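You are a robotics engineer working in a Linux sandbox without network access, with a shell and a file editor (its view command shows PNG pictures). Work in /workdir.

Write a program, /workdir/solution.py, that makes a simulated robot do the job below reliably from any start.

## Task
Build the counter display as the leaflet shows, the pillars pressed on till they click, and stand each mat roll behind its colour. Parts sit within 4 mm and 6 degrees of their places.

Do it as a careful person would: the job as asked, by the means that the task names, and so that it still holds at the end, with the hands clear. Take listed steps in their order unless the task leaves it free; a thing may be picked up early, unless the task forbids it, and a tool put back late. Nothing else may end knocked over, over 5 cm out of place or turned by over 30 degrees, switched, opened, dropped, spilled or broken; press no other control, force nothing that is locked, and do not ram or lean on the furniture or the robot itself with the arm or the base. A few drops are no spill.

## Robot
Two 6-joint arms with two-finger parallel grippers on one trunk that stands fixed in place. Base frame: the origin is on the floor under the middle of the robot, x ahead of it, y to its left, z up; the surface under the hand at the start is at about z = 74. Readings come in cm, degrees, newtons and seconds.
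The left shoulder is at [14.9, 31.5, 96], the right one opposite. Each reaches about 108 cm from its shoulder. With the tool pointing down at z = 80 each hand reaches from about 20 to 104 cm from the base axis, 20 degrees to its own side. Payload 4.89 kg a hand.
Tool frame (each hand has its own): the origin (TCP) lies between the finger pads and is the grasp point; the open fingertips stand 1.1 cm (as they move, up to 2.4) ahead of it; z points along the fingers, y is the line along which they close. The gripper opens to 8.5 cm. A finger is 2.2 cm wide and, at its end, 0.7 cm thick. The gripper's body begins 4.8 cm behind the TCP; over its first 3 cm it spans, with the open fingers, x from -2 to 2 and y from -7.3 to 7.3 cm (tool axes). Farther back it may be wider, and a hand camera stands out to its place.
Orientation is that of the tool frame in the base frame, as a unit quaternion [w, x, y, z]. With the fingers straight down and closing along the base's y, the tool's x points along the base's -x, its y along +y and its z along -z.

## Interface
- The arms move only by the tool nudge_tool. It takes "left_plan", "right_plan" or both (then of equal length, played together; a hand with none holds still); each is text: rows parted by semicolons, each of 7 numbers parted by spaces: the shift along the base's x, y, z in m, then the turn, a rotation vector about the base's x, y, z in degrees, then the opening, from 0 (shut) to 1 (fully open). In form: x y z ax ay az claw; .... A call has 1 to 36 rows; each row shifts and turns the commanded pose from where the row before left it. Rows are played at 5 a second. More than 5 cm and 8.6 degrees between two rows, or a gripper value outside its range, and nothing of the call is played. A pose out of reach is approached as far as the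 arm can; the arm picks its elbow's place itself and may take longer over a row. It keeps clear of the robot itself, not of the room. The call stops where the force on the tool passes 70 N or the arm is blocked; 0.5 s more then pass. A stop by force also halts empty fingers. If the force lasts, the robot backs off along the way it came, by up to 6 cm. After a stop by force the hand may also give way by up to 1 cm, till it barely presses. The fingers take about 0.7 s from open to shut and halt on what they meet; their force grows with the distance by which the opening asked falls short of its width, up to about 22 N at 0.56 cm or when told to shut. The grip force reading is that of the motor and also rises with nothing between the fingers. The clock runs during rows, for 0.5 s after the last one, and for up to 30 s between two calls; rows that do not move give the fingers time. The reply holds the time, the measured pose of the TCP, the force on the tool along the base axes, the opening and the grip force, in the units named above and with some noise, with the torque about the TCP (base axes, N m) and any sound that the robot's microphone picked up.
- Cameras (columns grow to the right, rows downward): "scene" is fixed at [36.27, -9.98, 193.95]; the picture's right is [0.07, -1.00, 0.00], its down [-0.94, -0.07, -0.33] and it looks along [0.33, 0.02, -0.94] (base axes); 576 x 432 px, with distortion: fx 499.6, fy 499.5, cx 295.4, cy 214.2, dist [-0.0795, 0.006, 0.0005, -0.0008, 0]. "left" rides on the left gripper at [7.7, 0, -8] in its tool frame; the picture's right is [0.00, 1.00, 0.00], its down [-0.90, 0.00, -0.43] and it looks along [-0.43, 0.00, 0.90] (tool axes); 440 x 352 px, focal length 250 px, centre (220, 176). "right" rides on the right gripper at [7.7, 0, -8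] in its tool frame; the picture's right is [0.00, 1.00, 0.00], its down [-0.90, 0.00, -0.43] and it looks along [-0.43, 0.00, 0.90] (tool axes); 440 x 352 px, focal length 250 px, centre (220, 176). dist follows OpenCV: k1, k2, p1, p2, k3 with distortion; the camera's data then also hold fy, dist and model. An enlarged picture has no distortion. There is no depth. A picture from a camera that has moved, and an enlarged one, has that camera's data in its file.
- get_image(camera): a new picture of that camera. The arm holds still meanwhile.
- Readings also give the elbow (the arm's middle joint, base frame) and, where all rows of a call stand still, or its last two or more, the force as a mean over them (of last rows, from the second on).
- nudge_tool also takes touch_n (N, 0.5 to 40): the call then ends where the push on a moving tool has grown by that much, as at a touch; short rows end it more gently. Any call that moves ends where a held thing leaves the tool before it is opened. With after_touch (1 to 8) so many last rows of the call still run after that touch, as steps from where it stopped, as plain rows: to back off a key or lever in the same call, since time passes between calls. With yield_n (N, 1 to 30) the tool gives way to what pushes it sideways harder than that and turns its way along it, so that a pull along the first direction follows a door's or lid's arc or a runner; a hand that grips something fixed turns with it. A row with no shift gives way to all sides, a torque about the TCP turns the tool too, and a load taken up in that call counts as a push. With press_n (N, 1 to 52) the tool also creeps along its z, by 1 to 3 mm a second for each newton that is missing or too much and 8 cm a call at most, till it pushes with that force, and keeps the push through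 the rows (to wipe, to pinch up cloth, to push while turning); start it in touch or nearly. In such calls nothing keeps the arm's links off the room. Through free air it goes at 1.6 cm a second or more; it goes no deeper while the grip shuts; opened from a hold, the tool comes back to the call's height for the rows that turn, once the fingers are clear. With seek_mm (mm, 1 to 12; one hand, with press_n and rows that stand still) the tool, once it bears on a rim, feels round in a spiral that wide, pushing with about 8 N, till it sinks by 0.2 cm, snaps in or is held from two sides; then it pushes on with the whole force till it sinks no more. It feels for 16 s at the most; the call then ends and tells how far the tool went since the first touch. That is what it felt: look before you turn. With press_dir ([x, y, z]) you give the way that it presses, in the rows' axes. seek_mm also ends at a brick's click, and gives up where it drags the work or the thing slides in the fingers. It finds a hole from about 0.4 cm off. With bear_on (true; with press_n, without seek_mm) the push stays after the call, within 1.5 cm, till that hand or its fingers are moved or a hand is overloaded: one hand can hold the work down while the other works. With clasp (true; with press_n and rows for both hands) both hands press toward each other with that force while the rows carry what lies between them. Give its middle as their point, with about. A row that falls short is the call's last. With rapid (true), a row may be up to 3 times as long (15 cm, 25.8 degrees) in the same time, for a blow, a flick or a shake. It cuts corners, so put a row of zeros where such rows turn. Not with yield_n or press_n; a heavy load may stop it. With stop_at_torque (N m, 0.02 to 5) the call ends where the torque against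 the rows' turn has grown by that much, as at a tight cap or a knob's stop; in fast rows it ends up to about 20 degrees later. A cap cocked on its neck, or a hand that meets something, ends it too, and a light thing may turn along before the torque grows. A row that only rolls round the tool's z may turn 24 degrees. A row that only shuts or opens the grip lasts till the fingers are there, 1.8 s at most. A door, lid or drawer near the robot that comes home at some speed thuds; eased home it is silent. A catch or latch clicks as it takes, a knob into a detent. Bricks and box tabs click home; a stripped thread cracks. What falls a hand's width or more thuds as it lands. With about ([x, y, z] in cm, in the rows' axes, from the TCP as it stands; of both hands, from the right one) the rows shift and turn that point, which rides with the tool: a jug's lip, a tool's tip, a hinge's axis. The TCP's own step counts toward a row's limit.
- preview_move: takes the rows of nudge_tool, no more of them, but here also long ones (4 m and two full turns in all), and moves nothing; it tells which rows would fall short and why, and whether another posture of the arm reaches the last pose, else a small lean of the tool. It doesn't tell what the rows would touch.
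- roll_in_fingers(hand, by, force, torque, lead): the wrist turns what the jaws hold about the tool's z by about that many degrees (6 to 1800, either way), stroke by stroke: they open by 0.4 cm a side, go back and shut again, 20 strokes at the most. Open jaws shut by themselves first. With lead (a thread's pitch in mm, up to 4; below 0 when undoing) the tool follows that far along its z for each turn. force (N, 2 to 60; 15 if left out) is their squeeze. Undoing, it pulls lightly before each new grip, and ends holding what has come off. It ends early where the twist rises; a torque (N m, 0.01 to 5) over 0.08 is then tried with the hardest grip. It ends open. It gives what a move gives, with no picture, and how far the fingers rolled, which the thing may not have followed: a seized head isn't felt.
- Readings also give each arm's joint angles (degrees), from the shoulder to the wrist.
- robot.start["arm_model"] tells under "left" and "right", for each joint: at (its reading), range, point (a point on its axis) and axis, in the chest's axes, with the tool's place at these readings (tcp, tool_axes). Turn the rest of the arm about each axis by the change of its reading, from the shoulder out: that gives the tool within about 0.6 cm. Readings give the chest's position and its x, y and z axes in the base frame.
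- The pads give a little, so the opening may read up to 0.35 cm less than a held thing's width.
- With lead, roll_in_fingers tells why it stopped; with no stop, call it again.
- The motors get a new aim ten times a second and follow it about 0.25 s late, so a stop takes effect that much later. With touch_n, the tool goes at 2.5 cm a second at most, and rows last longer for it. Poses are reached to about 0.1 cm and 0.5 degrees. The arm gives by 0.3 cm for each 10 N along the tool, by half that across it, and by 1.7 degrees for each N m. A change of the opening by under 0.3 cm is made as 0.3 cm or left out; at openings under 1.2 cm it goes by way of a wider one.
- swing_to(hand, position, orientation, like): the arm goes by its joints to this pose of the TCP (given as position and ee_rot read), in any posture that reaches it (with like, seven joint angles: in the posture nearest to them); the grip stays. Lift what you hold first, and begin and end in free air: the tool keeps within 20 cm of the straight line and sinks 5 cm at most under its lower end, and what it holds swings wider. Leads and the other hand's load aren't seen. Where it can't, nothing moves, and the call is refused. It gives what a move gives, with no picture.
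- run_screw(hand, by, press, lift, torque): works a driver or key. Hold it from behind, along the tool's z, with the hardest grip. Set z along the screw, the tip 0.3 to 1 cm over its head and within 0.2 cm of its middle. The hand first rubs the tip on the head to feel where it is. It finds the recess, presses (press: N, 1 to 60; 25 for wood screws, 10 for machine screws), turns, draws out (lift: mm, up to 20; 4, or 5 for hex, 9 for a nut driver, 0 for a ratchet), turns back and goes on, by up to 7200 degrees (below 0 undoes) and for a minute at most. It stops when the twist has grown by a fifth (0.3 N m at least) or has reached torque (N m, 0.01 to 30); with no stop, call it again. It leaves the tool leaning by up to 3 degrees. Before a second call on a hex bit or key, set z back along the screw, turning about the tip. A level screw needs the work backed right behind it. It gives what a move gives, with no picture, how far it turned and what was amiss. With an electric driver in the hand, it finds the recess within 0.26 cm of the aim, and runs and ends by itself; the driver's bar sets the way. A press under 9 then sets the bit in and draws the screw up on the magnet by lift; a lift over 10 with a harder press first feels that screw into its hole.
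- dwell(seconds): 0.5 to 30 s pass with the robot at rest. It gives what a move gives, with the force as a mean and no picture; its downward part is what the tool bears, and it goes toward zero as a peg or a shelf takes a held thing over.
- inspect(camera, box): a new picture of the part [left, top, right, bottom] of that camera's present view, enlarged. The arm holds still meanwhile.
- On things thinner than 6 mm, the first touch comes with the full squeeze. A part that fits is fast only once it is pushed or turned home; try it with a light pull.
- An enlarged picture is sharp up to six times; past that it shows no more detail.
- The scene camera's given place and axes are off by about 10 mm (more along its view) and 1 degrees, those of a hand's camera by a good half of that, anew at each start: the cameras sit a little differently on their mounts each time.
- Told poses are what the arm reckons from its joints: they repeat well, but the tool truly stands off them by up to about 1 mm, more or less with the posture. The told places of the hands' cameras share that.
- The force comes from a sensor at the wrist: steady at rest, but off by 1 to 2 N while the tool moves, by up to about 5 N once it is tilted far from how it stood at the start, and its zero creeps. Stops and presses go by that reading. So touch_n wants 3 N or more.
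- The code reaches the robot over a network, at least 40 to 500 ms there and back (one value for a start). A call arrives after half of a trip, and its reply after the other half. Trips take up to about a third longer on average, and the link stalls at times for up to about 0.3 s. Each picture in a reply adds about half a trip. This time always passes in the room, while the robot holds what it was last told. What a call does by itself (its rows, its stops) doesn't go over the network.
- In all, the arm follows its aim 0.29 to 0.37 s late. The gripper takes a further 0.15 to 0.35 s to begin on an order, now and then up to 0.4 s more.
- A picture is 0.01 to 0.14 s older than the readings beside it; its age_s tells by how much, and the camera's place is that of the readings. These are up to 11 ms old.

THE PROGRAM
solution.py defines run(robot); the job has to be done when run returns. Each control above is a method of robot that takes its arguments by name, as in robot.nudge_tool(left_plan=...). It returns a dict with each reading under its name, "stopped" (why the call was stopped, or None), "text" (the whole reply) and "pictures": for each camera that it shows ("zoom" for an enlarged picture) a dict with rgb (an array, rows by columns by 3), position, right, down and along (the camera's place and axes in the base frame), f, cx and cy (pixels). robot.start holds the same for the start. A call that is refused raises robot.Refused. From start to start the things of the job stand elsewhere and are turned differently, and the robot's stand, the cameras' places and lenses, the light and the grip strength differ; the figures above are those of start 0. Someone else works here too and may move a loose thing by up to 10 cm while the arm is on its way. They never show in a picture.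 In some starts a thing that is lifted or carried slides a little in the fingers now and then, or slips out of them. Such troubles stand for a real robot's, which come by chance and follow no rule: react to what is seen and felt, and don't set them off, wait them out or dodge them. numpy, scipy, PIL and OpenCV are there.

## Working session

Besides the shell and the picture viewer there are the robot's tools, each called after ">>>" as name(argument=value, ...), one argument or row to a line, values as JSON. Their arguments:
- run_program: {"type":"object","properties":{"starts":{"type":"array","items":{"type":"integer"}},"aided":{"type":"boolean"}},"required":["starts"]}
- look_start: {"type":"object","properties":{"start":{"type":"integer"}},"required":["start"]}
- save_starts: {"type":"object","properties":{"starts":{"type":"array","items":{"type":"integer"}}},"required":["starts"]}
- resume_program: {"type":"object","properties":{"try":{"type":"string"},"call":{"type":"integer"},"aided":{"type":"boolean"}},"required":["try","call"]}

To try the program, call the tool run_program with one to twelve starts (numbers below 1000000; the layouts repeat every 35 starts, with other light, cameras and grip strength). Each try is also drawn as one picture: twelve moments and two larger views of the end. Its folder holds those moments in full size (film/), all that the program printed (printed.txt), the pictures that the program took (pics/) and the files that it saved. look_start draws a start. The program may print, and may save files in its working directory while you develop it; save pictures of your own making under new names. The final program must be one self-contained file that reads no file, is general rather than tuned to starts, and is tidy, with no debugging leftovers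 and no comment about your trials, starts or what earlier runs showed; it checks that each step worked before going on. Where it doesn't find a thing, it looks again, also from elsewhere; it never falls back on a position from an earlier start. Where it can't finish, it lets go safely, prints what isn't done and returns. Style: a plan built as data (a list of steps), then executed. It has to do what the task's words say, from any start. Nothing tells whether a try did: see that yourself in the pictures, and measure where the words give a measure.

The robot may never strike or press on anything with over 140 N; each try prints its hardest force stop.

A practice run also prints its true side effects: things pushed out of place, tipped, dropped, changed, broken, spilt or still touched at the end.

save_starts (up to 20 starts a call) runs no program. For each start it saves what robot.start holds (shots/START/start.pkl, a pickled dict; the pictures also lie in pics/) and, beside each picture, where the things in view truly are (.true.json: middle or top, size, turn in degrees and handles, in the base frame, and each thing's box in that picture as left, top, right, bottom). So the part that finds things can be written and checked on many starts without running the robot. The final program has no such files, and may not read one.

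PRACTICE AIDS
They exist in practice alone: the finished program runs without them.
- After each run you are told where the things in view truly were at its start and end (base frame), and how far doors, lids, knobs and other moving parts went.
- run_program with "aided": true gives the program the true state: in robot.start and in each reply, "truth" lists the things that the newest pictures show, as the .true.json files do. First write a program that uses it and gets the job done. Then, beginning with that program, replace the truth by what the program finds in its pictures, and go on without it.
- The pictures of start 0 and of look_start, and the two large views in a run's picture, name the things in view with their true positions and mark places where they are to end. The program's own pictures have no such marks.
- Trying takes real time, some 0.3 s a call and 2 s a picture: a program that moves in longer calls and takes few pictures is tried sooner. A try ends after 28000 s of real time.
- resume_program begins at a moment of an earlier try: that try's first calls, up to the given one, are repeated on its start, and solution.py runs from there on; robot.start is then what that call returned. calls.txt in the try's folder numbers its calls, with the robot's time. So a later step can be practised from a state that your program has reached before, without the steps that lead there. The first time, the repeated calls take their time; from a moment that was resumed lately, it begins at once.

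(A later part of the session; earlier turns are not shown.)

```bash
cd /workdir && cat src/p4_motion.py
```

```text
# ---------------------------------------------------------------- the arms

def camera_pose(shot):
    pose = shift(*shot["position"])
    axes = np.column_stack([shot["right"], shot["down"], shot["along"]])
    pose[:3, :3] = Rotation.from_matrix(axes).as_matrix()
    return pose


class Arm:
    """One arm: its readings, its camera and what it holds."""

    def __init__(self, robot, side):
        self.robot, self.side = robot, side
        self.load, self.in_hand = None, None
        self.grip, self.origin = None, None  # which grip the load is held with, and where it was
        self.heard = ""
        self.mount, self.hand_margin = np.eye(4), 0.7
        self.gains = np.ones(3, np.float32)
        self.read(robot.start)
        self.opening = self.gap
        told_tool = camera_pose(robot.start["pictures"][side]) @ inv(CAMERA)
        self.camera_shift = shift(*self.tool[:3, 3] - told_tool[:3, 3])

    def read(self, reply):
        w, x, y, z = reply[self.side + "_ee_rot"]
        tool = shift(*reply[self.side + "_position"])
        tool[:3, :3] = Rotation.from_quat([x, y, z, w]).as_matrix()
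        self.set_tool(tool)
        self.gap = reply[self.side + "_finger_gap"]
        self.heard += str(reply.get("heard") or "")

    def call(self, control, **arguments):
        try:
            return getattr(self.robot, control)(**arguments)
        except self.robot.Refused as refusal:
            raise Trouble(f"refused: {refusal}") from None

    def set_tool(self, tool):
        self.tool = tool
        if self.load:
            self.load.pose = tool @ self.in_hand

    def hold(self, thing):
        self.load = thing
        self.in_hand = inv(self.tool) @ thing.pose if thing else None

    def holds(self, part):
        width = HANDLING[part.kind].width
        return 0.8 * width - 0.2 < self.gap < width + 0.4

    def check_load(self):
        if self.load and not self.holds(self.load):
            raise Trouble(f"the {self.load.kind} has slipped out of the fingers")

    def carried(self):
        """The balls of hand and load in the tool frame."""
        load = Thing(self.load.kind, self.in_hand).solids()[:2] if self.load else []
        return np.vstack([hand_balls(self.gap)] + [solid.balls() for solid in load])

    def balls(self, tool=None):
        centres, radii = arm_balls(self.side, self.tool if tool is None else tool, self.carried())
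        return np.nan_to_num(np.column_stack([centres[0], radii]))

    def play(self, poses, opening=None, **options):
        """Goes through these poses; tells whether the motion was stopped on the way."""
        self.opening = self.opening if opening is None else opening
        claw = min(self.opening / FULL_GAP, 1)
        rows = [" ".join(f"{value:.5f}" for value in (*(b - a)[:3, 3] / 100, *turn_between(a, b), claw))
                for a, b in zip([self.tool] + poses, poses)]
        for first in range(0, len(rows), 36):
            plan = {self.side + "_plan": "; ".join(rows[first:first + 36])}
            reply = self.call("nudge_tool", **plan, **options)
            self.read(reply)
            self.check_load()
            if reply["stopped"]:
                return True
        if distance(self.tool, poses[-1]) > 1:
            raise Trouble("the arm has fallen short")
        return False

    def go(self, goal, step=2.0):
        if self.play(straight(self.tool, goal, step) + [goal]):
            raise Trouble("the arm was stopped")

    def feel(self, goal, force, step=0.5):
        """Goes straight on till the goal or a touch; tells whether it touched."""
        return self.play(straight(self.tool, goal, step), touch_n=force)

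    def set_opening(self, opening):
        self.play([self.tool], opening)

    def picture(self, around=None):
        """A picture of the hand's camera, enlarged around these points if any are given."""
        if around is None:
            shot = self.call("get_image", camera=self.side)["pictures"][self.side]
        else:
            shot = self.call("inspect", camera=self.side, box=self.box_around(around))["pictures"]["zoom"]
        camera = self.camera_shift @ camera_pose(shot)
        self.set_tool(camera @ inv(CAMERA))
        picture = Picture(shot, camera @ self.mount, self.gains)
        hand = hand_balls(self.gap)
        picture.blot(np.column_stack([apply(self.tool, hand[:, :3]), hand[:, 3]]), self.hand_margin)
        self.gains = picture.gains
        return picture

    def box_around(self, points):
        whole = self.robot.start["pictures"][self.side]
        size = np.array(whole["rgb"].shape[1::-1])
        local = apply(inv(self.tool @ CAMERA @ self.mount), points)
        pixels = whole["f"] * local[:, :2] / np.maximum(local[:, 2:], 1) + (whole["cx"], whole["cy"])
        low, high = (pixels.min(0) - 12).clip(0, size), (pixels.max(0) + 12).clip(0, size)
        extent = size * np.clip(((high - low) / size).max(), 0.2, 1)
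        corner = ((low + high - extent) / 2).clip(0, size - extent)
        return [int(value) for value in (*corner, *(corner + extent))]


# ---------------------------------------------------------------- keeping clear

FAR = 4.0


def clearance(side, tools, carried, things, other_arm=None):
    """For each tool pose the least gap to the things and the other arm; -inf if out of reach."""
    tools = np.reshape(tools, (-1, 4, 4))
    gaps, within = np.full(len(tools), -np.inf), reachable(side, tools)
    if not within.any():
        return gaps
    centres, radii = arm_balls(side, tools[within], carried)
    radii = np.broadcast_to(radii, centres.shape[:2])
    least = np.full(radii.shape, FAR)
    for thing in things:
        corners = thing.corners()
        low, high = corners.min(0), corners.max(0)
        near = (np.abs(centres - (low + high) / 2) < (high - low) / 2 + radii[..., None] + FAR).all(-1)
        if near.any():
            least[near] = np.minimum(least[near], thing.gap(centres[near]) - radii[near])
    if other_arm is not None:
        apart = cdist(centres.reshape(-1, 3), other_arm[:, :3]) - other_arm[:, 3]
        least = np.minimum(least, apart.min(1).reshape(least.shape) - radii - 2)
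    gaps[within] = least.min(1)
    return gaps


def strain(side, tools):
    """A cost that grows as the joints near their limits."""
    joints = solve_arm(side, tools)[0]
    margin = np.minimum(joints - JOINT_LOW, JOINT_HIGH - joints)
    return np.nan_to_num((np.maximum(1 - margin / 20, 0) ** 2).sum(1), nan=np.inf)


def joint_way(side, start, goal):
    """The poses after start on the way by the joints, each within one row of the last."""
    first, last = solve_arm(side, [start, goal])[0]
    count = int(np.abs(last - first).max() / 8) + 1
    while True:
        way = [tool_at(side, first + (last - first) * k / count) for k in range(1, count)] + [goal]
        longest = max(max(distance(a, b) / 4.4, np.linalg.norm(turn_between(a, b)) / 8)
                      for a, b in zip([start] + way, way))
        if longest <= 1:
            return way
        count = int(count * longest) + 1


def plain_exits(side, end):
    """Ways out of a tight place, upward and towards the shoulder: cost, corner, last pose."""
    inward = (apply(MIRROR[side], SHOULDER) - end[:3, 3]) * [1, 1, 0]
    inward /= np.linalg.norm(inward)
    for up, back in product((0, 3, 6, 10, 14, 19, 25, 32), (0, 7, 16, 28)):
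        for early in (0, 0.5) if up and back else (0,):
            yield up + 1.2 * back + early, shift(z=up * early) @ end, shift(*up * UP + back * inward) @ end


def odd_exits(side, end):
    """The plain ways out and many more, in all directions and with the tool turning."""
    yield from plain_exits(side, end)
    dice = np.random.default_rng(0)
    for _ in range(300):
        way, spin = dice.uniform((-15, -15, 0), (15, 15, 25)), dice.normal(0, (12, 12, 70))
        corner = placed(turn(z=spin[2] * dice.random()) @ end, end[:3, 3] + UP * way[2] * dice.random())
        yield np.linalg.norm(way) + np.linalg.norm(spin) / 5, corner, placed(turn(*spin) @ end, end[:3, 3] + way)


def route(side, start, goal, gaps):
    """A way of one row per pose from start to goal, judged by the function gaps."""
    def free(exits, end):
        allowed, found, options = min(gaps([end])[0] - 0.1, 1.0), [], list(exits(side, end))
        for (cost, corner, via), room in zip(options, gaps([via for _, _, via in options])):
            if room > 2:
                way = [pose for a, b in ((end, corner), (corner, via)) if not np.allclose(a, b)
                       for pose in straight(a, b, 3)]
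                if gaps(way + [via]).min() > allowed:
                    found.append((cost + 25 * (room < 2.8), way))
        return sorted(found, key=lambda pair: pair[0])[:45]

    first = []
    if not reachable(side, start)[0]:
        near = [start @ offset(sign * size * row) for size in (1, 2.5, 4) for sign in (-1, 1)
                for row in np.diag([1, 1, 1, 2, 2, 2])]
        start = max(near, key=lambda tool: gaps([tool])[0])
        first = [start]
    if not reachable(side, [start, goal]).all():
        raise Trouble("the pose is out of reach")
    for exits in (plain_exits, odd_exits):
        pairs = product(free(exits, start), free(exits, goal))
        for (_, out), (_, into) in sorted(pairs, key=lambda pair: pair[0][0] + pair[1][0]):
            way = joint_way(side, ([start] + out)[-1], ([goal] + into)[-1])
            if gaps(way).min() > 2:
                return first + out + out[-1:] + way + ([goal] + into)[::-1]
    raise Trouble("no free way")


def viewpoints(side, point, away):
    """Tool poses whose camera sees this point, clear of the fingers, from so far away."""
    heading = np.degrees(np.arctan2(*(point - apply(MIRROR[side], SHOULDER))[1::-1]))
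    turns = [pointing(heading + aside, tilt, roll) for tilt in (0, 15, 30, 45)
             for aside in ((-45, 0, 45) if tilt else (0,)) for roll in range(-180, 180, 20)]
    sight = apply(CAMERA, np.array([0, -0.14, 0.99]) * away)
    return np.array([placed(tool, point - tool[:3, :3] @ sight) for tool in turns])


# ---------------------------------------------------------------- choosing grips

APPROACH = 5.0


@dataclass
class Handling:
    """How a kind of part is gripped. A grip is a cost and the tool's pose on the part."""
    width: float
    opening: float
    twins: list
    grips: list
    give: float = 1.0  # how freely the part sits across the pads


def grip(point, tilt, ahead, heading=0):
    """The tool, leaning by tilt, with this point of the part so far ahead of its TCP."""
    return shift(*point) @ pointing(heading, tilt) @ shift(z=-ahead)


def tip_grip(height, tilt, radius):
    """A grip with the fingertips' corners only, as a rod that lies on the table needs it."""
    sine, cosine = np.sin(np.radians(abs(tilt))), np.cos(np.radians(tilt))
    return grip((0, 0, height), tilt, fingertip(2 * radius) - (radius - 0.17 - 1.1 * cosine) / sine)


def either_way(*tilts):
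    return sorted({sign * tilt for tilt in tilts for sign in (1, -1)})


def blind(tilt):
    """The cost of a grip that puts the camera over a rod's top, from where it misses the seat."""
    return BLIND * (tilt < -10)


BLIND = 20
ABOUT_AXIS = [turn(z=angle) for angle in range(0, 360, 15)]
ROLL_HANDLING = Handling(
    3.2, 4.7, ABOUT_AXIS + [twin @ shift(z=15) @ turn(x=180) for twin in ABOUT_AXIS],
    [(abs(tilt - 20) / 10 + cost, grip((0, 0, height), tilt, ahead)) for tilt in (0, 10, 20, 30, 45)
     for cost, height, ahead in ((0, 13.0, 0.8), (0.4, 13.8, 1.3))]
    + [(5 + blind(tilt), tip_grip(11.5, tilt, 1.6)) for tilt in either_way(45, 60)])
HANDLING = {
    "pillar": Handling(
        2.0, 3.8, ABOUT_AXIS,
        [(abs(tilt - 10) / 30 + blind(tilt), grip((0, 0, 4.4), tilt, 0.7)) for tilt in either_way(0, 15, 30, 45)]
        + [(2 + abs(tilt) / 40 + blind(tilt), tip_grip(4.2, tilt, 1.0)) for tilt in either_way(45, 55, 65)]),
    "deck": Handling(
        1.5, 3.6, [np.eye(4)],
        [(abs(tilt) / 25 + abs(x) / 3,
          grip((x, SLOT, 0.8 + 1.1 * np.sin(np.radians(abs(tilt)))), tilt, fingertip(1.5), heading))
         for x in either_way(0, 3) for tilt in either_way(0, 15, 30, 45) for heading in (0, 180)]),
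    "card": Handling(
        0.4, 6.0, [np.eye(4), turn(z=180)],
        [(abs(tilt) / 40 + abs(x) / 6, grip((x, 0, 13.3), tilt, 0.9, heading))
         for x in either_way(0, 3.5, 6.5) for tilt in either_way(0, 20, 40, 55, 70) for heading in (0, 180)],
        give=0.2),
    **dict.fromkeys(COLUMNS, ROLL_HANDLING),
}
SKEWS = either_way(0, 6, 12, 17, 22)


def rise_to_free(thing, things, room=0.9):
    """How far a thing must go straight up to be so far clear of the others."""
    balls = np.vstack([solid.balls() for solid in thing.solids()[:2]])
    for rise in np.arange(2, 20, 0.5):
        points = balls[:, :3] + rise * UP
        if min((other.gap(points) - balls[:, 3]).min() for other in things) > room:
            break
    return rise


class Stance:
    """A part at a place, and what it costs to grip it or let it go there."""

    def __init__(self, part, things, headroom=0.0, skews=(0,)):
        self.part, self.things, self.skews = part, things, skews
        self.handling = HANDLING[part.kind]
        self.rise = rise_to_free(part, things)
        self.lift = self.rise + headroom
        self.escape = rise_to_free(part, things, 2.8)
        self.known = {}

    def best(self, side, number):
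        """The cost and the tool's pose for one of the part's grips, in its best variant."""
        if (side, number) not in self.known:
            hold = self.handling.grips[number][1]
            square = [self.part.pose @ twin @ hold for twin in self.handling.twins]
            tools = np.array([placed(turn(z=skew) @ tool, tool[:3, 3]) for skew in self.skews for tool in square])
            costs = np.repeat(np.abs(self.skews) / 2.5, len(self.handling.twins)) + self.costs(side, tools)
            self.known[side, number] = costs.min(), tools[costs.argmin()]
        return self.known[side, number]

    def gripped(self, side, number):
        """The part's pose, turned into the twin on which this grip is best."""
        return self.best(side, number)[1] @ inv(self.handling.grips[number][1])

    def costs(self, side, tools):
        raised = shift(z=self.lift) @ tools
        costs = 2 * strain(side, tools) + strain(side, raised) + np.where(tools[:, 2, 2] < -0.2, 0, np.inf)
        costs += np.minimum(strain(side, shift(z=self.escape) @ tools), 2) / 2
        able = np.isfinite(costs)
        if able.any():
            hand = hand_balls(self.handling.opening)
            near = [tools[able] @ shift(z=-back) for back in (0, 1.5, 3, APPROACH)]
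            above = [shift(z=self.lift * share) @ tools[able] for share in (0.3, 0.6, 1)]
            own = clearance(side, near, hand, [self.part, THE_TABLE]).reshape(4, -1).min(0)
            gaps = clearance(side, near + above, hand, self.things).reshape(7, -1).min(0)
            roll = solve_arm(side, tools[able])[0][:, 5]
            costs[able] += np.where((own > 0.15) & (gaps > 0.2), 3 * np.maximum(1 - gaps, 0) + np.abs(roll) / 400, np.inf)
        return costs


def choose_grip(source, target, tried=()):
    """The cheapest way to carry a part with one grip: cost, side, grip number."""
    best = (np.inf, None, None)
    grips = source.handling.grips
    for number in np.argsort([cost for cost, _ in grips]):
        for side in MIRROR:
            cost = grips[number][0] + 0.7 * tried.count((side, number))
            for stance in (source, target):
                cost += stance.best(side, number)[0] if cost < best[0] else 0
            if cost < best[0]:
                best = (cost, side, number)
    return best
```

```bash
cd /workdir && cat src/p5_cell.py
```

```text
# ---------------------------------------------------------------- the workplace

# Poses of the right hand; the left one's are their mirror images.
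PARKED = shift(45, -55, 110) @ DOWN
OVERVIEWS = [shift(60, -25, 113) @ pointing(0, 5), shift(77, -38, 111) @ pointing(90, 0),
             shift(75, -8, 110) @ pointing(-90, 0)]
OTHER_VIEWS = [shift(62, -46, 112) @ pointing(0, 5), shift(86, -24, 112) @ pointing(0, 10, 140),
               shift(66, -4, 112) @ pointing(10, 5)]
LOOSE = ["leaflet", "deck", "card", *COLUMNS, *COLUMNS, "roll holder"] + ["pillar"] * 4


def mirrored(side, pose):
    return MIRROR[side] @ pose @ MIRROR[side]


class Workplace:
    """The two arms and what is known of the things on the table."""

    def __init__(self, robot):
        self.arms = {side: Arm(robot, side) for side in MIRROR}
        self.things = [UNSEEN]
        self.display = []  # the base and the parts that sit on it
        self.table = None  # the outline of the table top, as far as it was seen
        self.tried, self.setbacks = [], 0  # the grips and the troubles of the present step
        self.dice = np.random.default_rng(0)

    def other(self, arm):
        return next(other for other in self.arms.values() if other is not arm)

    def loaded(self):
        return [arm for arm in self.arms.values() if arm.load]

    def all_but(self, *excepted):
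        return [thing for thing in self.things if thing not in excepted]

    def loose(self, kind):
        return [thing for thing in self.all_but(*self.display) if thing.kind == kind]

    def carrier(self):
        """The part of the display that the next parts go into."""
        return next((part for part in self.display if part.kind == "deck"), self.display[0])

    def marks(self):
        """The parts that show best where the display stands."""
        return self.display if self.carrier().kind == "base" else [self.carrier()]

    # ---- moving

    def gaps(self, arm):
        carried, things = arm.carried(), self.all_but(arm.load) + [THE_TABLE]
        other = self.other(arm).balls()
        return lambda tools: clearance(arm.side, tools, carried, things, other)

    def travel(self, arm, goal, opening=None):
        if arm.play(route(arm.side, arm.tool, goal, self.gaps(arm)) + [goal], opening):
            raise Trouble("the arm was stopped on its way")

    def park(self, arm):
        goal = mirrored(arm.side, PARKED)
        if distance(arm.tool, goal) > 2:
            self.travel(arm, goal)

    def park_both(self):
        """Parks the arms in whichever order leaves each a free way."""
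        first, second = self.arms.values()
        try:
            self.park(first)
        except Trouble:
            self.park(second)
            self.park(first)
        self.park(second)

    def rise(self, arm, height):
        """Goes straight up by so much, or as far as that is free."""
        way = straight(arm.tool, shift(z=height) @ arm.tool)
        gaps = self.gaps(arm)([arm.tool] + way)
        free = np.logical_and.accumulate(gaps[1:] > min(gaps[0] - 0.1, 1.0))
        if free.any():
            arm.go(way[free.sum() - 1])

    def take_turn(self, side):
        self.park(self.other(self.arms[side]))
        return self.arms[side]

    # ---- looking

    def view(self, arm, subjects, distances, dislike):
        """Brings the camera to a free viewpoint on these things, the one disliked least."""
        spots = np.array([subject.middle() for subject in subjects])
        tools = np.concatenate([viewpoints(arm.side, spots.mean(0), away) for away in distances])
        tools = tools[reachable(arm.side, tools)]
        joints, eyes = solve_arm(arm.side, tools)[0], (tools @ CAMERA)[:, :3, 3]
        sights = spots.mean(0) - eyes
        sights /= np.linalg.norm(sights, axis=1, keepdims=True)
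        working = self.other(arm).balls()
        solids = [solid for thing in self.all_but(UNSEEN, *subjects) + [THE_TABLE] for solid in thing.solids()]
        solids += [Solid(shift(*ball[:3]), np.full(3, ball[3]), 0, True) for ball in working if ball[3] > 2]
        corners = subjects[0].solids()[0].corners()
        targets = np.vstack([spots, 0.2 * spots[0] + 0.8 * corners[::len(corners) // 8]])
        hidden = np.mean([np.min([s.entry(spot, eyes, 0.7) for s in solids], 0) < 1 for spot in targets], 0)
        effort = np.abs(joints - solve_arm(arm.side, arm.tool)[0]).max(1) / 150
        costs = dislike(sights, joints) + 10 * hidden + np.nan_to_num(effort) + 3 * strain(arm.side, tools)
        costs += self.dice.uniform(0, 2 * self.setbacks, len(costs))  # after a trouble: from elsewhere
        # The other arm may be at work: it needs room to go on downward.
        room = np.vstack([working, working - (0, 0, 6, 0)])
        free = clearance(arm.side, tools, arm.carried(), self.things + [THE_TABLE], room) > 3.5
        if not free.any():
            raise Trouble("no place to look from")
        self.travel(arm, tools[free][costs[free].argmin()])

    def overview(self, views):
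        pictures = {}
        self.park_both()
        for side in MIRROR:
            arm, pictures[side] = self.take_turn(side), []
            for view in views:
                self.travel(arm, mirrored(side, view), None if arm.load else FULL_GAP)
                pictures[side].append(arm.picture())
                if arm.load:
                    pictures[side][-1].blot(arm.balls()[len(hand_balls(0)):len(arm.carried())], 1.5)
        return pictures

    def calibrate(self):
        """Finds the base and, from pictures of it all round, how the cameras sit on the hands."""
        pictures = {side: [] for side in MIRROR}
        for views in (OVERVIEWS, OTHER_VIEWS):
            for side, more in self.overview(views).items():
                pictures[side] += more
            score, base = find("base", sum(pictures.values(), []), [])
            if score > 0.12:
                break
        else:
            raise Trouble("the base is not to be seen")
        for side in ("left", "right"):
            arm = self.take_turn(side)
            for roll in (85, 0, -85, -150):
                self.view(arm, [base], (36, 42),
                          lambda sights, joints: np.abs(joints[:, 5] - roll) / 20 + 4 * sights[:, 2])
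                pictures[side].append(arm.picture())
        every = sum(pictures.values(), [])
        told = {side: pictures[side][0].pose for side in MIRROR}
        mounts = [Freedom(pictures[side], [0.6] * 6) for side in MIRROR]
        fit(every, [base], mounts + [sliding([base])], [base], (2, 1.5, 1, 1, 0.7, 0.5, 0.3))
        face_front(base, every)
        score, deck = find("deck", every, [base])
        marks = [base, deck] if score > 0.3 else [base]
        fit(every, marks, mounts + [sliding([mark]) for mark in marks], marks, FINE)
        if min(support(pictures[side], [base], marks) for side in MIRROR) < 0.65:
            raise Trouble("the pictures of the base do not agree")
        for side, arm in self.arms.items():
            arm.mount = arm.mount @ inv(told[side]) @ pictures[side][0].pose
            arm.hand_margin = 0.35
        self.display, self.things = [base], [UNSEEN] + marks
        self.table = cv2.convexHull(np.float32(GRID[table_share(every, [], 6) > 0.75]))
        return every

    def survey(self, pictures=None):
        """Brings what is known up to date; looks from elsewhere too if anything is missing."""
        pictures = pictures or sum(self.overview(OVERVIEWS).values(), [])
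        if not self.locate(pictures):
            self.things.append(UNSEEN)
            self.locate(pictures + sum(self.overview(OTHER_VIEWS).values(), []))

    def locate(self, pictures):
        """Keeps the things that are where they were and searches for the rest; True if none lack."""
        held = [arm.load for arm in self.loaded()]
        scene = self.all_but(UNSEEN, *held)
        complete = self.locate_display(pictures, scene)
        if complete:
            self.display = [part for part in self.display if part.kind not in (*COLUMNS, "card")
                            or support(pictures, [part], scene, 0.8 if part.kind == "card" else 0.3) > 0.3]
        known = self.display + held + [
            thing for thing in self.all_but(UNSEEN, *self.display, *held)
            if thing.kind == "card holder" or follow(pictures, [thing], [thing], scene)]
        for number, kind in enumerate(LOOSE):
            if sum(thing.kind == kind for thing in known) <= LOOSE[:number].count(kind):
                score, thing = find(kind, pictures, known)
                if score < (0.42 if kind == "pillar" else 0.2):
                    complete = False
                    known += self.loose(kind) if kind == "leaflet" else []
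                    continue
                known.append(thing)
                if kind == "card":
                    known = [other for other in known if other.kind != "card holder"]
                    known.append(Thing("card holder", thing.pose @ shift(z=-1.6)))
        self.things = known
        for thing in self.all_but(*self.display):
            if thing.kind in COLUMNS:
                follow(pictures, [thing], [thing], known)
        return complete

    def locate_display(self, pictures, scene):
        carrier = self.carrier()
        if follow(pictures, self.marks(), self.display, scene):
            return True
        height = carrier.pose[2, 3] - TABLE_TOP
        _, layers, yaws = RESTS[carrier.kind][0]
        rest = shift(z=height), [(level + height, colours) for level, colours in layers], yaws
        held = [arm.load for arm in self.loaded()]
        score, found = find(carrier.kind, pictures, held, [rest])
        if score < 0.15:
            return False
        if carrier.kind == "base":
            face_front(found, pictures)
        motion = found.pose @ inv(carrier.pose)
        for part in self.display:
            part.pose = motion @ part.pose
        return follow(pictures, self.marks(), self.display, self.display + held)
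```

```bash
cd /workdir && cat src/p6_job.py
```

```text
# ---------------------------------------------------------------- picking up and setting down

HEADROOM = 2.5


def is_lying(part):
    return abs(part.pose[2, 2]) < 0.5


def with_holder(work, part):
    holders = [holder for holder in work.loose("card holder") if distance(holder.pose, part.pose) < 3]
    return [part] + (holders if part.kind == "card" else [])


def examine(work, pillar):
    """A closer look at a lying pillar, to tell at which end its peg is."""
    arm = work.take_turn("left" if pillar.middle()[1] > 0 else "right")
    work.view(arm, [pillar], (26, 32, 40), lambda sights, _: 5 * np.linalg.norm(sights + UP, axis=1))
    pictures = [arm.picture(np.vstack([pillar.corners() - 2, pillar.corners() + 2]))]
    guesses, others = variants(pillar), work.all_but(pillar)
    for guess in guesses:
        fit(pictures, [guess], [sliding([guess])], others, ROUGH + FINE)
    pillar.pose = max(guesses, key=lambda guess: support(pictures, [guess], others, 0.12)).pose
    if not follow(pictures, [pillar], [pillar], work.things):
        raise Trouble("the pillar is not where it was")


def watch(work, arm, things):
    """Brings the other hand's camera to where it sees what this hand handles, and these things."""
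    face, weight = things[0].pose[:3, 1], 9 if things[0].kind == "card" else 1
    work.view(work.other(arm), things, (34, 44, 56),
              lambda sights, _: 6 * np.abs(sights[:, 2] + 0.5) - weight * np.abs(sights @ face))


def watcher_picture(work, arm, around):
    picture = work.other(arm).picture(around)
    picture.blot(arm.balls()[:len(hand_balls(0))], 0.6)
    return picture


def between_pads(tool, pose, hold):
    """The jaws centre a part and turn it to lie flat between them; along them it stays as it is."""
    slack = inv(tool) @ pose @ hold
    pitch = turn_between(np.eye(4), slack)[1]
    return tool @ offset([slack[0, 3], 0, slack[2, 3], 0, pitch, 0]) @ inv(hold)


def pick_up(work, arm, source, number):
    part, handling = source.part, source.handling
    hold, group = handling.grips[number][1], with_holder(work, part)
    on_part = inv(part.pose) @ source.best(arm.side, number)[1]
    work.tried.append((arm.side, number))
    work.travel(arm, part.pose @ on_part @ shift(z=-APPROACH), handling.opening)
    around = np.vstack([part.corners() - 1, part.corners() + 1])
    if part.kind == "card":
        watch(work, arm, [part])
    picture = watcher_picture(work, arm, around) if part.kind == "card" else arm.picture(around)
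    if not follow([picture], [part], group, work.things):
        raise Trouble(f"the {part.kind} is not where it was")
    goal = part.pose @ on_part
    arm.go(goal @ shift(z=-APPROACH))
    if arm.feel(goal, 5) and distance(arm.tool, goal) > 0.3:
        arm.go(arm.tool @ shift(z=-APPROACH))
        raise Trouble(f"something is in the way to the {part.kind}")
    arm.go(goal)
    arm.set_opening(0)
    if not arm.holds(part):
        let_go(arm, part)
        raise Trouble(f"the fingers missed the {part.kind}")
    twin = min(handling.twins, key=lambda t: np.abs(inv(t @ hold) @ on_part - np.eye(4)).sum())
    part.pose = part.pose @ twin
    motion = between_pads(arm.tool, part.pose, hold) @ inv(part.pose)
    for thing in group:
        thing.pose = motion @ thing.pose
    part.squeeze = arm.gap / handling.width if part.kind in COLUMNS else 1.0
    arm.hold(part)
    arm.grip, arm.origin = number, part.pose
    arm.go(shift(z=source.rise + 0.5) @ arm.tool, 1.2)


def let_go(arm, part):
    """Eases the grip, so that the part settles between the pads, then opens and backs off."""
    arm.hold(None)
    part.squeeze = 1.0
    arm.play([arm.tool] * 3, HANDLING[part.kind].width + 0.4)
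    arm.set_opening(HANDLING[part.kind].opening)
    arm.go(arm.tool @ shift(z=-APPROACH), 1.5)


def set_down(work, arm, pose):
    """Lowers the load at a free place till it bears on something, and lets go of it."""
    part = arm.load
    rise = rise_to_free(Thing(part.kind, pose), work.all_but(part))
    work.park(work.other(arm))
    work.travel(arm, shift(z=rise + HEADROOM) @ pose @ inv(arm.in_hand))
    find_in_hand(work, arm, [arm.picture(part.corners())])
    arm.go(shift(z=rise) @ pose @ inv(arm.in_hand), 1.0)
    arm.feel(shift(z=-1.5) @ pose @ inv(arm.in_hand), 4)
    let_go(arm, part)


def free_places(work, part, near):
    """The stances of a part upright on the bare table, the nearest to this point first."""
    others = work.all_but(part)
    for x, y in sorted(GRID[::8, ::8].reshape(-1, 2), key=lambda place: np.linalg.norm(place - near)):
        for yaw in range(0, 360, 30) if part.kind == "deck" else [0]:
            standing = Thing(part.kind, shift(x, y, TABLE_TOP) @ turn(z=yaw))
            body = standing.solids()[0]
            if min(cv2.pointPolygonTest(work.table, at[:2].tolist(), True) for at in body.corners()) < 0:
                continue
            balls = body.balls()
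            if min((other.gap(balls[:, :3]) - balls[:, 3]).min() for other in others) > 2.5:
                yield Stance(standing, others, HEADROOM)


def put_down(work, arm):
    """Frees a hand of its load: the card goes back into its holder, other parts onto the table."""
    if arm.load.kind == "card":
        return set_down(work, arm, arm.origin)
    for stop in free_places(work, arm.load, arm.origin[:2, 3]):
        pose = stop.gripped(arm.side, arm.grip)
        tools = [shift(z=height) @ pose @ inv(arm.in_hand) for height in (0, stop.lift)]
        if stop.best(arm.side, arm.grip)[0] < 2 and reachable(arm.side, tools).all():
            return set_down(work, arm, pose)
    raise Trouble(f"no room for the {arm.load.kind}")


def move_over(work, source, target):
    """Takes a part to a place on the table from which one grip brings it to its target."""
    for stop in free_places(work, source.part, target.part.middle()[:2] - (12, 0)):
        if choose_grip(stop, target)[0] < 8:
            cost, side, number = choose_grip(source, stop, work.tried)
            if cost < np.inf:
                arm = work.take_turn(side)
                pick_up(work, arm, source, number)
                return set_down(work, arm, stop.gripped(side, number))
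    raise Trouble(f"no grip serves for the {source.part.kind}")


# ---------------------------------------------------------------- putting in

# How far a part may be off in the fingers: as it was gripped, slid down, or anyhow.
HELD = np.array([0.15, 0.08, 0.03, 0.4, 2.0, 0.4])
SLID = np.array([0.06, 0.08, 0.6, 0.4, 3.0, 0.4])
ASKEW = np.array([1.0, 0.1, 1.0, 1.0, 10.0, 1.0])
STEADY = np.array([0.08, 0.04, 0.04, 0.2, 0.4, 0.2])
ACROSS = np.array([0, 1, 0, 1, 0, 1])  # which of these go across the pads
# Where else a part may have got to in the fingers, how far off that may be, and how doubtful it is.
SLIPS = [(shift(z=-1), SLID, 0.04), (shift(z=-2), SLID, 0.08), (shift(z=-0.5), ASKEW, 0.15)]
WIDE_SLIPS = [(turn(y=pitch), ASKEW, 0.06) for pitch in either_way(5, 11)]
WIDE_SLIPS += [(shift(x), ASKEW, 0.12) for x in either_way(2, 4, 6)]
WATCHED = ("deck", "card")  # the hand that holds these cannot see where they go
AIMS = np.vstack([np.zeros((2, 3)), circle(6)[[1, 4, 2, 5, 0, 3]], 2 * circle(4)])


def level_frame(tool):
    """The frame at the fingers with z upward and y along the line on which they close."""
    return placed(turn(z=np.degrees(np.arctan2(-tool[0, 1], tool[1, 1]))), tool[:3, 3])


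def play_in_hand(arm, part, play):
    return Freedom([part], play * HANDLING[part.kind].give ** ACROSS, [level_frame(arm.tool)])


def find_in_hand(work, arm, pictures):
    """Measures how the load sits in the fingers, in which it may have slid or turned."""
    part, others, frame = arm.load, work.all_but(arm.load), level_frame(arm.tool)
    start = between_pads(arm.tool, part.pose, HANDLING[part.kind].grips[arm.grip][1])

    def fitted(slip, play, doubt):
        guess = replace(part, pose=frame @ slip @ inv(frame) @ start)
        fit(pictures, [guess], [play_in_hand(arm, guess, play)], others, ROUGH + FINE)
        return max(support([p], [guess], others, 0.12) for p in pictures) - doubt, guess

    def apart(a, b):
        return np.abs(a.corners() - b.corners()).max() > 0.7

    score, guess = fitted(np.eye(4), SLID, 0)
    if abs(guess.middle()[2] - part.middle()[2]) < 0.7:
        score, guess = fitted(np.eye(4), HELD, 0)
    if score < 0.75:
        rivals = [fitted(*slip) for slip in SLIPS + WIDE_SLIPS * (part.kind in WATCHED)]
        score, guess = max([(score, guess)] + [rival for rival in rivals if apart(rival[1], guess)],
                           key=lambda pair: pair[0])
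    if score > 0.3:
        part.pose = guess.pose
        arm.hold(part)


def pictures_of(work, arm, part, seat, enlarged=True):
    """Pictures of a part and its seat: that of the working hand, then that of the watching one."""
    carrier = work.carrier()
    around = (carrier.pose @ seat)[:3, 3] + (4 if part.kind == "pillar" else 7) * circle(8)
    pictures = [arm.picture(np.vstack([part.corners(), around]) if enlarged else None)]
    if part.kind in WATCHED:
        both = np.vstack([part.corners(), carrier.corners()])
        pictures.append(watcher_picture(work, arm, both if enlarged else None))
    return pictures


def relate(work, pictures, part, freedom):
    """Fits a part and the display in the same pictures; tells whether the display is there."""
    marks, before = work.marks(), [member.pose for member in work.display]
    cameras = [Freedom([picture], [0.12] * 3 + [0.2] * 3) for picture in pictures if len(pictures) > 1]
    follow(pictures, marks, work.display, work.things, 0.7)
    fit(pictures, marks + [part], [sliding(work.display, 0.3), freedom] + cameras, work.things, FINE)
    if support(pictures, marks, work.things) > needed(marks[0]):
        return True
    for member, pose in zip(work.display, before):
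        member.pose = pose
    return False


def sight_in(work, arm, seat):
    """Measures how the load sits in the hand and where the display stands; False if it is gone."""
    part = arm.load
    pictures = pictures_of(work, arm, part, seat)
    find_in_hand(work, arm, pictures)
    if not relate(work, pictures, part, play_in_hand(arm, part, STEADY)):
        part.pose = arm.tool @ arm.in_hand
        return False
    arm.hold(part)
    return True


def hover(work, arm, place):
    """Carries the load to above its place on the base; returns the seat on the carrier."""
    part = arm.load
    target = Stance(Thing(part.kind, work.display[0].pose @ place), work.all_but(part), HEADROOM)
    if target.best(arm.side, arm.grip)[0] == np.inf:
        raise Trouble(f"this grip does not serve for the {part.kind}")
    seated = target.gripped(arm.side, arm.grip)
    work.park(work.other(arm))
    work.travel(arm, shift(z=target.lift) @ seated @ inv(arm.in_hand))
    if part.kind in WATCHED:
        watch(work, arm, [part] + work.marks())
    return inv(work.carrier().pose) @ seated, target.rise


def line_up(work, arm, seat, rise):
    """Brings the load straight over its seat, so high above it; False if the display is gone."""
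    for _ in range(4):
        if not sight_in(work, arm, seat):
            return False
        wanted = shift(z=rise) @ work.carrier().pose @ seat
        error = replace(arm.load, pose=wanted).corners() - arm.load.corners()
        if np.abs(error[:, :2]).max() > 1.0:
            arm.go(shift(z=HEADROOM) @ wanted @ inv(arm.in_hand), 1.0)
            continue
        arm.go(wanted @ inv(arm.in_hand), 1.0)
        if np.abs(error[:, :2]).max() < 0.15 and np.abs(error[:, 2]).max() < HEADROOM + 0.5:
            break
    return True


def sits(work, part, seat):
    error = part.corners() - replace(part, pose=work.carrier().pose @ seat).corners()
    return np.abs(error[:, 2]).max() < 0.55 and np.linalg.norm(error[:, :2].mean(0)) < 0.75


def put_in(work, arm, place):
    """Carries the load to its place and lowers it in; returns its seat on the carrier."""
    part = arm.load
    seat, rise = hover(work, arm, place)
    for aim in AIMS * (0.19 if part.kind == "pillar" else 0.3):
        if not line_up(work, arm, seat, rise):
            pictures = pictures_of(work, arm, part, seat, False)
            work.rise(arm, 12)
            if not work.locate_display(pictures + pictures_of(work, arm, part, seat, False), work.things):
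                raise Trouble("the display is not where it was")
            seat, rise = hover(work, arm, place)
            continue
        aside = shift(*level_frame(arm.tool)[:3, :3] @ aim)
        goal = aside @ work.carrier().pose @ seat @ inv(arm.in_hand)
        if any(aim):
            arm.go(shift(z=rise) @ goal)
        arm.feel(shift(z=-0.6) @ goal, 9 if part.kind == "pillar" else 6)
        short = arm.tool[2, 3] - goal[2, 3]
        # A wide part that is caught at one end turns in the fingers, so the height alone is no proof.
        if short < 0.45 and (part.kind not in WATCHED or sight_in(work, arm, seat) and sits(work, part, seat)):
            return seat
        arm.go(shift(z=max(rise, short + 1.2)) @ goal, 1.0)
    raise Trouble(f"the {part.kind} does not go in")


def press_home(arm, force):
    """Pushes straight down; tells whether the catch has clicked."""
    if "snap" not in arm.heard:
        arm.feel(shift(z=-2.0) @ arm.tool, force, 0.25)
    return "snap" in arm.heard


def press_with_fingertips(arm, pillar):
    """Pushes on a pillar's peg with the shut fingers, harder than its catch can withstand."""
    corner = np.sign(arm.tool[2, 0]) * -1.0 * min(abs(arm.tool[2, 0]) * 8, 1)
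    on_peg = placed(arm.tool, apply(pillar.pose, 7.1 * UP)) @ shift(-corner, 0, -fingertip(0))
    start = arm.tool
    arm.go(shift(z=2) @ start)
    arm.set_opening(0)
    arm.go(shift(z=1.5) @ on_peg)
    arm.feel(shift(z=-0.5) @ on_peg, 4)
    press_home(arm, 28)
    arm.go(shift(z=2) @ start)
    arm.set_opening(HANDLING["pillar"].opening)


def check_seat(work, arm, part, seat):
    """Looks at the part just let go of; it has to sit in its seat."""
    pictures = pictures_of(work, arm, part, seat)
    if not relate(work, pictures, part, Freedom([part], [0.3, 0.3, 0.5, 2, 2, 2 * (part.kind in WATCHED)])):
        raise Trouble("the display is not where it was")
    if max(support([picture], [part], work.things) for picture in pictures) < 0.35:
        raise Trouble(f"the {part.kind} is not in its seat")
    if not sits(work, part, seat):
        raise Trouble(f"the {part.kind} does not sit right")
    part.pose = work.carrier().pose @ seat


# ---------------------------------------------------------------- the job

ATTEMPTS, ROUNDS = 5, 3


@dataclass
class Step:
    """One part to be fitted, its place on the base and, once done, the part that sits there."""
    kind: str
    place: np.ndarray
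    name: str
    part: Thing = None


def make_plan(base):
    """The leaflet's steps. Of like parts the farthest go first, so the hand need not pass them."""
    def farthest_first(places, side):
        shoulder = apply(inv(base.pose) @ MIRROR[side], SHOULDER)[:2]
        return sorted(places, key=lambda place: -np.linalg.norm(place - shoulder))

    colour_at = {x: kind for kind, x in COLUMNS.items()}
    plan = [Step("pillar", shift(x, y, 2.0), f"pillar {number + 1} on its stud")
            for number, (x, y) in enumerate(farthest_first(STUDS, "right"))]
    plan += [Step("deck", shift(z=8.0), "the deck on the pillars")]
    plan += [Step(colour_at[x], shift(x, y, 1.2), f"the {'front' if y < 0 else 'back'} {colour_at[x]}")
             for x, y in farthest_first(RECESSES, "left")]
    return plan + [Step("card", shift(0, SLOT, 8.6), "the header card in its slot")]


def choose_part(work, step):
    """The loose part that suits a step best, as it stands and as it is to stand."""
    seated = Thing(step.kind, work.display[0].pose @ step.place)
    parts = work.loose(step.kind)
    in_the_way = [part for part in parts if seated.gap(part.middle()) < 2]
    if not parts:
        raise Trouble(f"no {step.kind} is to be seen")
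    return min(((Stance(part, work.all_but(part), skews=SKEWS if step.kind == "card" else (0,)),
                 Stance(seated, work.all_but(part), HEADROOM)) for part in in_the_way or parts),
               key=lambda stances: choose_grip(*stances, work.tried)[0])


def fetch(work, step):
    """Takes a part for this step with a grip that serves at its place; returns the arm."""
    source, target = choose_part(work, step)
    if step.kind == "pillar" and is_lying(source.part):
        examine(work, source.part)
        source, target = choose_part(work, step)
    if choose_grip(source, target)[0] >= BLIND and step.kind != "card":
        move_over(work, source, target)
        source, target = choose_part(work, step)
    cost, side, number = choose_grip(source, target, work.tried)
    if cost == np.inf:
        raise Trouble(f"no grip serves for the {step.kind}")
    arm = work.take_turn(side)
    pick_up(work, arm, source, number)
    return arm


def fit_part(work, step):
    arm = next(iter(work.loaded()), None) or fetch(work, step)
    part, arm.heard = arm.load, ""
    seat = put_in(work, arm, step.place)
    clicked = step.kind == "pillar" and press_home(arm, 20)
    part.pose = work.carrier().pose @ seat
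    let_go(arm, part)
    if not clicked:
        check_seat(work, arm, part, seat)
    if not clicked and step.kind == "pillar":
        press_with_fingertips(arm, part)
        check_seat(work, arm, part, seat)
    work.display.append(part)
    step.part = part


def free_hands(work, keep=None):
    """Forgets a load that is gone and puts down one that is held, unless it is of this kind."""
    for arm in work.loaded():
        if not arm.holds(arm.load):
            work.things.remove(arm.load)
            arm.hold(None)
        elif arm.load.kind != keep:
            put_down(work, arm)


def carry_out(work, step):
    """Does a step; after a trouble it surveys the table and tries anew."""
    work.tried = []
    for work.setbacks in range(ATTEMPTS):
        try:
            if work.setbacks:
                free_hands(work, keep="card" if work.setbacks != 3 else None)
                work.survey()
            return fit_part(work, step)
        except Trouble as trouble:
            print(f"{step.name}: {trouble}")
    raise Trouble(f"gave up on {step.name}")


def withdraw(work):
    """Leaves the hands empty and clear of everything."""
    try:
        free_hands(work)
    except Trouble as trouble:
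        print(trouble)
        for arm in work.loaded():
            arm.feel(placed(arm.tool, at_height(arm.tool[:2, 3], 0)), 4)
            let_go(arm, arm.load)
    work.park_both()


def open_steps(work, plan):
    return [step for step in plan if step.part not in work.display]


def run(robot):
    work, plan = Workplace(robot), []
    try:
        work.survey(work.calibrate())
        plan = make_plan(work.display[0])
        for _ in range(ROUNDS):
            for step in open_steps(work, plan):
                carry_out(work, step)
            work.survey()
            if not open_steps(work, plan):
                break
    except Trouble as trouble:
        print(trouble)
    try:
        withdraw(work)
    except Trouble as trouble:
        print(f"clearing the hands: {trouble}")
    undone = [step.name for step in open_steps(work, plan)] if plan else ["everything"]
    print("Not done: " + ", ".join(undone) if undone else "The display is built.")
```

```bash
cd /workdir && cat wrap.py ed.py sm.py show.py mkdev.sh; ls; cat runs/025_start11/printed.txt | head -50
```

```text
# ================================================================ development wrapper
import pickle, time, traceback
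_LOG = open('log.txt', 'w'); _PICS = []; _STATE = {'clock': 0, 'truth': {}, 'depth': 0, 'calls': 0}
np.set_printoptions(formatter={'float_kind': lambda v: f'{v:.2f}'.replace('0.', '.', int(abs(v) < .995)).replace('-.00', '0').replace('.00', '0' if abs(v) < .5 else '')}, linewidth=200)
def log(*a):
    print(f"{_STATE['clock']:6.1f} #{_STATE['calls']:<3}" + ' ' * _STATE['depth'], *a, file=_LOG, flush=True)
class _Spy:
    def __init__(s, r): s.r = r; s.start = r.start; s.Refused = r.Refused
    def __getattr__(s, n):
        def call(**k):
            r = getattr(s.r, n)(**k); _STATE['calls'] += 1
            _STATE['clock'] = r.get('clock', _STATE['clock'])
            if r.get('truth') is not None and r.get('pictures'): _STATE['truth'] = r['truth']
            if n == 'nudge_tool':
                side = 'left' if 'left_plan' in k else 'right'
                if r['stopped'] or r.get('heard') or 'touch_n' in k:
                    log('.', side[0], k.get('touch_n'), str(r['stopped'])[:0 if 'as was asked' in str(r['stopped']) else 200], 'heard' if r.get('heard') else '', r.get('heard') or '', 'p', r[side + '_position'], 'F', r[side + '_wrist_force'], 'gap', r[side + '_finger_gap'])
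            return r
        return call
_pinit = Picture.__init__
def _pi(s, shot, pose, gains):
    _pinit(s, shot, pose, gains); s.shot = shot; s.number = len(_PICS); s.truth = _STATE['truth']; _PICS.append(s)
Picture.__init__ = _pi
_NAMES = {'base': 'display base', 'deck': 'hole deck', 'card': 'header card', 'pillar': 'pillar', 'roll holder': 'roll holder', 'leaflet': 'leaflet'}
def _terr(t, pics):
    c = apply(t.pose, [0, 0, {'pillar': 3.55, 'leaflet': 13.25, 'base': 1.5, 'deck': 1.3, 'roll holder': 1.6}.get(t.kind, 7.5)])
    q = min((x for p in pics for x in (p.truth or []) if x['name'] == _NAMES.get(t.kind, 'mat roll')), key=lambda x: np.linalg.norm(c - x['centre']), default=None)
    return '' if q is None else f"err {c - q['centre']}" + (f" yaw {(yaw_of(t.pose) - q['yaw'] + 90) % 180 - 90:.1f}" if t.kind in ('base', 'deck', 'card') else '') + f" tilt {np.degrees(np.arccos(min(1, abs(t.pose[2, 2])))):.1f}/{q['tilt']}"
_SNAPS = []
def _snap(tag, pics, things, scene):
    _SNAPS.append((tag, [(p.number, p.pose.copy(), p.labels == 0) for p in pics[:6]], [scene.index(t) if t in scene else None for t in things], [(t.kind, t.pose.copy(), t.squeeze) for t in scene]))
def _wrap(owner, name, after=None):
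    f = getattr(owner, name) if isinstance(owner, type) else owner[name]
    def g(*a, **k):
        pre = after(a, None, None) if after else None
        _STATE['depth'] += 1
        try: r = f(*a, **k)
        except Trouble as e:
            if not getattr(e, 'told', 0): log('!!', name, type(e).__name__, e); e.told = 1
            raise
        finally: _STATE['depth'] -= 1
        if after: after(a, r, pre or True)
        return r
    setattr(owner, name, g) if isinstance(owner, type) else owner.__setitem__(name, g)
def _a_settle(a, r, pre):
    t = a[1][0]
    if pre is None: return [t.pose]
    if len(a) < 5 and (len(a[0]) <= 4 or not r):
        log('settle', t.kind, r, 'pic', a[0][0].number, 'moved', (t.pose - pre[0])[:3, 3], f'sup {support(a[0], a[1], a[3]):.2f}', _terr(t, a[0]))
        _snap('settle', a[0], a[1], list(a[3]))
def _a_sight(a, r, pre):
    w, arm = a[0], a[1]
    if pre is None: return [arm.in_hand, w.carrier().pose, len(_PICS)]
    P = _PICS[pre[2]:]; d = arm.in_hand @ inv(pre[0])
    log('sight', r, 'pic', pre[2], 'inhand', d[:3, 3], turn_between(np.eye(4), d), f'sup {support(P, [arm.load], w.things):.2f}', 'carrier', (w.carrier().pose - pre[1])[:2, 3], f'{yaw_of(w.carrier().pose @ inv(pre[1])):.2f} sup {support(P, w.marks(), w.things):.2f}', _terr(arm.load, P), '|', _terr(w.carrier(), P).split(' tilt')[0])
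    _snap('sight', P, [arm.load] + w.marks(), list(w.things))
def _a_check(a, r, pre):
    pass
_cs = check_seat
def check_seat(work, arm, part, seat):
    n = len(_PICS)
    try: _cs(work, arm, part, seat)
    finally:
        P = _PICS[n:]; d = inv(work.carrier().pose @ seat) @ part.pose
        log('CHECK pic', n, 'off', d[:3, 3], turn_between(np.eye(4), d), f'sup {support(P, [part], work.things):.2f} carrier {support(P, work.marks(), work.things):.2f}', _terr(part, P))
        _snap('check', P, [part] + work.marks(), list(work.things))
def _a_pick(a, r, pre):
    if pre is None:
        G = a[2].handling.grips[a[3]][1]
        log('PICK', a[2].part.kind, a[1].side, 'grip', a[3], f'tilt {np.degrees(np.arctan2(G[0, 2], -G[2, 2])):.0f}', 'at', a[2].part.pose[:3, 3], f'cost {a[2].best(a[1].side, a[3])[0]:.1f}')
def _a_locate(a, r, pre):
    if pre is not None:
        log('LOCATE', r, ' '.join(f'{t.kind[:4]}{"*" * (t in a[0].display)} {support(a[1], [t], a[0].things):.2f}' + (' ' + _terr(t, a[1])[4:].split(']')[0] + ']' if max([0] + [abs(float(v)) for v in _terr(t, a[1])[5:].split(']')[0].split()]) > .3 else '') for t in a[0].things if t.kind not in ('card holder', 'unseen')))
        _snap('locate', a[1], [t for t in a[0].things if t.kind not in ('card holder', 'unseen')], list(a[0].things))
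def _a_step(a, r, pre):
    if pre is None: log('STEP', a[1].name)
_wrap(globals(), 'follow', _a_settle); _wrap(Workplace, 'locate', _a_locate)
_wrap(globals(), 'sight_in', _a_sight); _wrap(globals(), 'pick_up', _a_pick); _wrap(globals(), 'fit_part', _a_step)
for _n in ('travel', 'calibrate', 'survey', 'view'): _wrap(Workplace, _n)
for _n in _EXTRA: _wrap(globals(), _n, lambda a, r, pre, _n=_n: log(_n, '->', r if isinstance(r, bool) else '') if pre and _n not in ('hover', 'put_in', 'check_seat', 'fetch') else None)
def _final():
    tr = {}
    for p in _PICS[-6:]:
        for x in p.truth or []: tr[x['name'], tuple(np.round(x['centre'], 0))] = x
    base = next((x for x in tr.values() if x['name'] == 'display base'), None)
    if base is None: return
    B = inv(shift(*base['centre'][:2], 74) @ turn(z=base['yaw'])); out = []; ok = 0
    want = {'pillar': [(x, y, 5.55) for x, y in STUDS], 'hole deck': [(0, 0, 9.3)], 'header card': [(0, s * SLOT, 16.1) for s in (1, -1)], 'mat roll': [(x, s * y, 8.7) for x, y in RECESSES for s in (1, -1)]}
    for x in tr.values():
        if x['name'] in want:
            e = min((apply(B, x['centre']) - w for w in want[x['name']]), key=np.linalg.norm)
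            out.append(f"{x['name'].split()[-1][:4]} {np.linalg.norm(e):.2f}/{x['tilt']}")
    log('FINAL', ' '.join(sorted(out)))
_run = run
def run(robot):
    t0 = time.time()
    try: _run(_Spy(robot))
    except Exception: log(traceback.format_exc()); print(traceback.format_exc()[-400:])
    try: _final()
    except Exception: log(traceback.format_exc())
    log('END', f'real {time.time() - t0:.0f}s cpu {time.process_time():.0f}s pics {len(_PICS)}')
    pickle.dump(([dict(p.shot, pose=p.pose, gains=p.gains, truth=p.truth) for p in _PICS], _SNAPS), open('dev.pkl', 'wb'))
def sub(f,a,b):
    s=open(f).read(); assert s.count(a)==1,(f,a,s.count(a)); open(f,'w').write(s.replace(a,b))
def between(f,a,b,new):
    s=open(f).read(); assert s.count(a)==1,(f,a); i=s.index(a); j=s.index(b,i) if b else len(s); open(f,'w').write(s[:i]+new+s[j:])
G,T,V,M,C,J=[f'/workdir/src/{n}.py' for n in('p1_geometry','p2_things','p3_vision','p4_motion','p5_cell','p6_job')]
import sys,glob,re
for d in sorted(glob.glob(f'runs/{sys.argv[1]}_*'),key=lambda x:int(x.split('start')[1])):
    L=open(d+'/log.txt').read().splitlines(); o=[]; cur=None
    for l in L:
        w=l.split()
        if 'STEP' in l: cur=[w[4][:2] if w[3]=='pillar' else ''.join(x[0] for x in w[4:6]) ,'',0,'']; cur[0]=('P' if w[3]=='pillar' else '')+cur[0]; o.append(cur)
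        elif cur is None: continue
        elif 'PICK' in l: m=re.search(r'(left|right) grip \d+ tilt (\S+)',l); cur[1]+=m[1][0].upper()+m[2]
        elif re.search(r'\. [lr] [69] ',l): cur[2]+=1
        elif '!!' in l: cur[3]+=' !'+l.split('Trouble')[1][:34]
        elif 'sight False' in l: cur[3]+=' gone'
        elif 'press_with' in l: cur[3]+=' tips'
        elif 'sight True' in l:
            v=[float(x) for x in re.search(r'inhand \[(.*?)\] \[(.*?)\]',l)[1].split()]; r=[float(x) for x in re.search(r'inhand \[(.*?)\] \[(.*?)\]',l)[2].split()]
            if max(map(abs,v))>.6 or max(map(abs,r))>3: cur[3]+=f' slid{max(map(abs,v)):.1f}/{max(map(abs,r)):.0f}'
    print(d.split('_')[1],' '.join(f"{a}:{b}{'x'+str(n) if n!=1 else ''}{'('+t.strip()+')' if t else ''}" for a,b,n,t in o), L[-1].split('END')[0].split()[0]+'s', next((' | '+' '.join(f'{k}{max(re.findall(k+r" (\S+)",l),default=None)}x{l.count(k)}' for k in('pill','deck','roll','card')) for l in L if 'FINAL' in l),''),'TRACEBACK' if any('Traceback' in l for l in L) else '')
from dev import *
import sys
def load_run(d): return pickle.load(open(f'runs/{d}/dev.pkl','rb'))
def snap(D,n):
    """picture n with its last snapshot"""
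    shots,snaps=D; sh=shots[n]; pic=Picture(sh,sh['pose'],sh['gains']); pic.rgb=sh['rgb']
    for tag,pics,idx,scene in reversed(snaps):
        for k,pose,mask in pics:
            if k==n:
                pic.pose=pose; pic.labels[mask]=0; S=[Thing(*t) for t in scene]
                return pic,[S[i] for i in idx if i is not None],S
    return pic,[],[]
if __name__=='__main__':
    ims=[];lab=[]
    for a in sys.argv[1:]:
        if '_' in a: D=load_run(a); continue
        pic,T,S=snap(D,int(a)); im=overlay(pic,T,S); m=pic.labels==0; im[m]=im[m]*.6+np.array([40,0,40]); ims.append(im); lab.append(a)
    sheet(ims,'v/a.png',3 if len(ims)!=4 else 2,1 if len(ims)>4 else 1.3,lab)
#!/bin/bash
cd /workdir; (cat src/p*.py; echo; echo "_EXTRA=[n for n in ('press_home','examine','press_with_fingertips','move_over','put_down','set_down','final_check','free_hands','hover','put_in','check_seat','fetch') if n in globals()]"; cat wrap.py) > solution.py; python3 -m py_compile solution.py
__pycache__
cal0.py
cal1.py
cal2.py
cal3.py
col0.py
col1.py
dev.py
e1.py
e2.py
e3.py
e4.py
e5.py
ed.py
fit0.py
lay.py
lib0.py
mk.sh
mkdev.sh
mont.py
ov0.py
pics
runs
sheet.py
shots
show.py
sm.py
solution.py
src
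src_019
st.py
st2.py
start0
t1.py
t10.py
t11.py
t12.py
t13.py
t14.py
t15.py
t16.py
t17.py
t18.py
t19.py
t2.py
t20.py
t21.py
t22.py
t23.py
t24.py
t25.py
t26.py
t27.py
t3.py
t4.py
t5.py
t6.py
t7.py
t8.py
t9.py
tab.py
truth.py
v
wrap.py
x0.npy
z.py
pillar 2 on its stud: the arm has fallen short
pillar 2 on its stud: the display is not where it was
pillar 2 on its stud: the display is not where it was
pillar 2 on its stud: the display is not where it was
pillar 2 on its stud: the display is not where it was
gave up on pillar 2 on its stud
Not done: pillar 2 on its stud, pillar 3 on its stud, pillar 4 on its stud, the deck on the pillars, the front purple roll, the back purple roll, the front pink roll, the back pink roll, the front red roll, the back red roll, the header card in its slot
```

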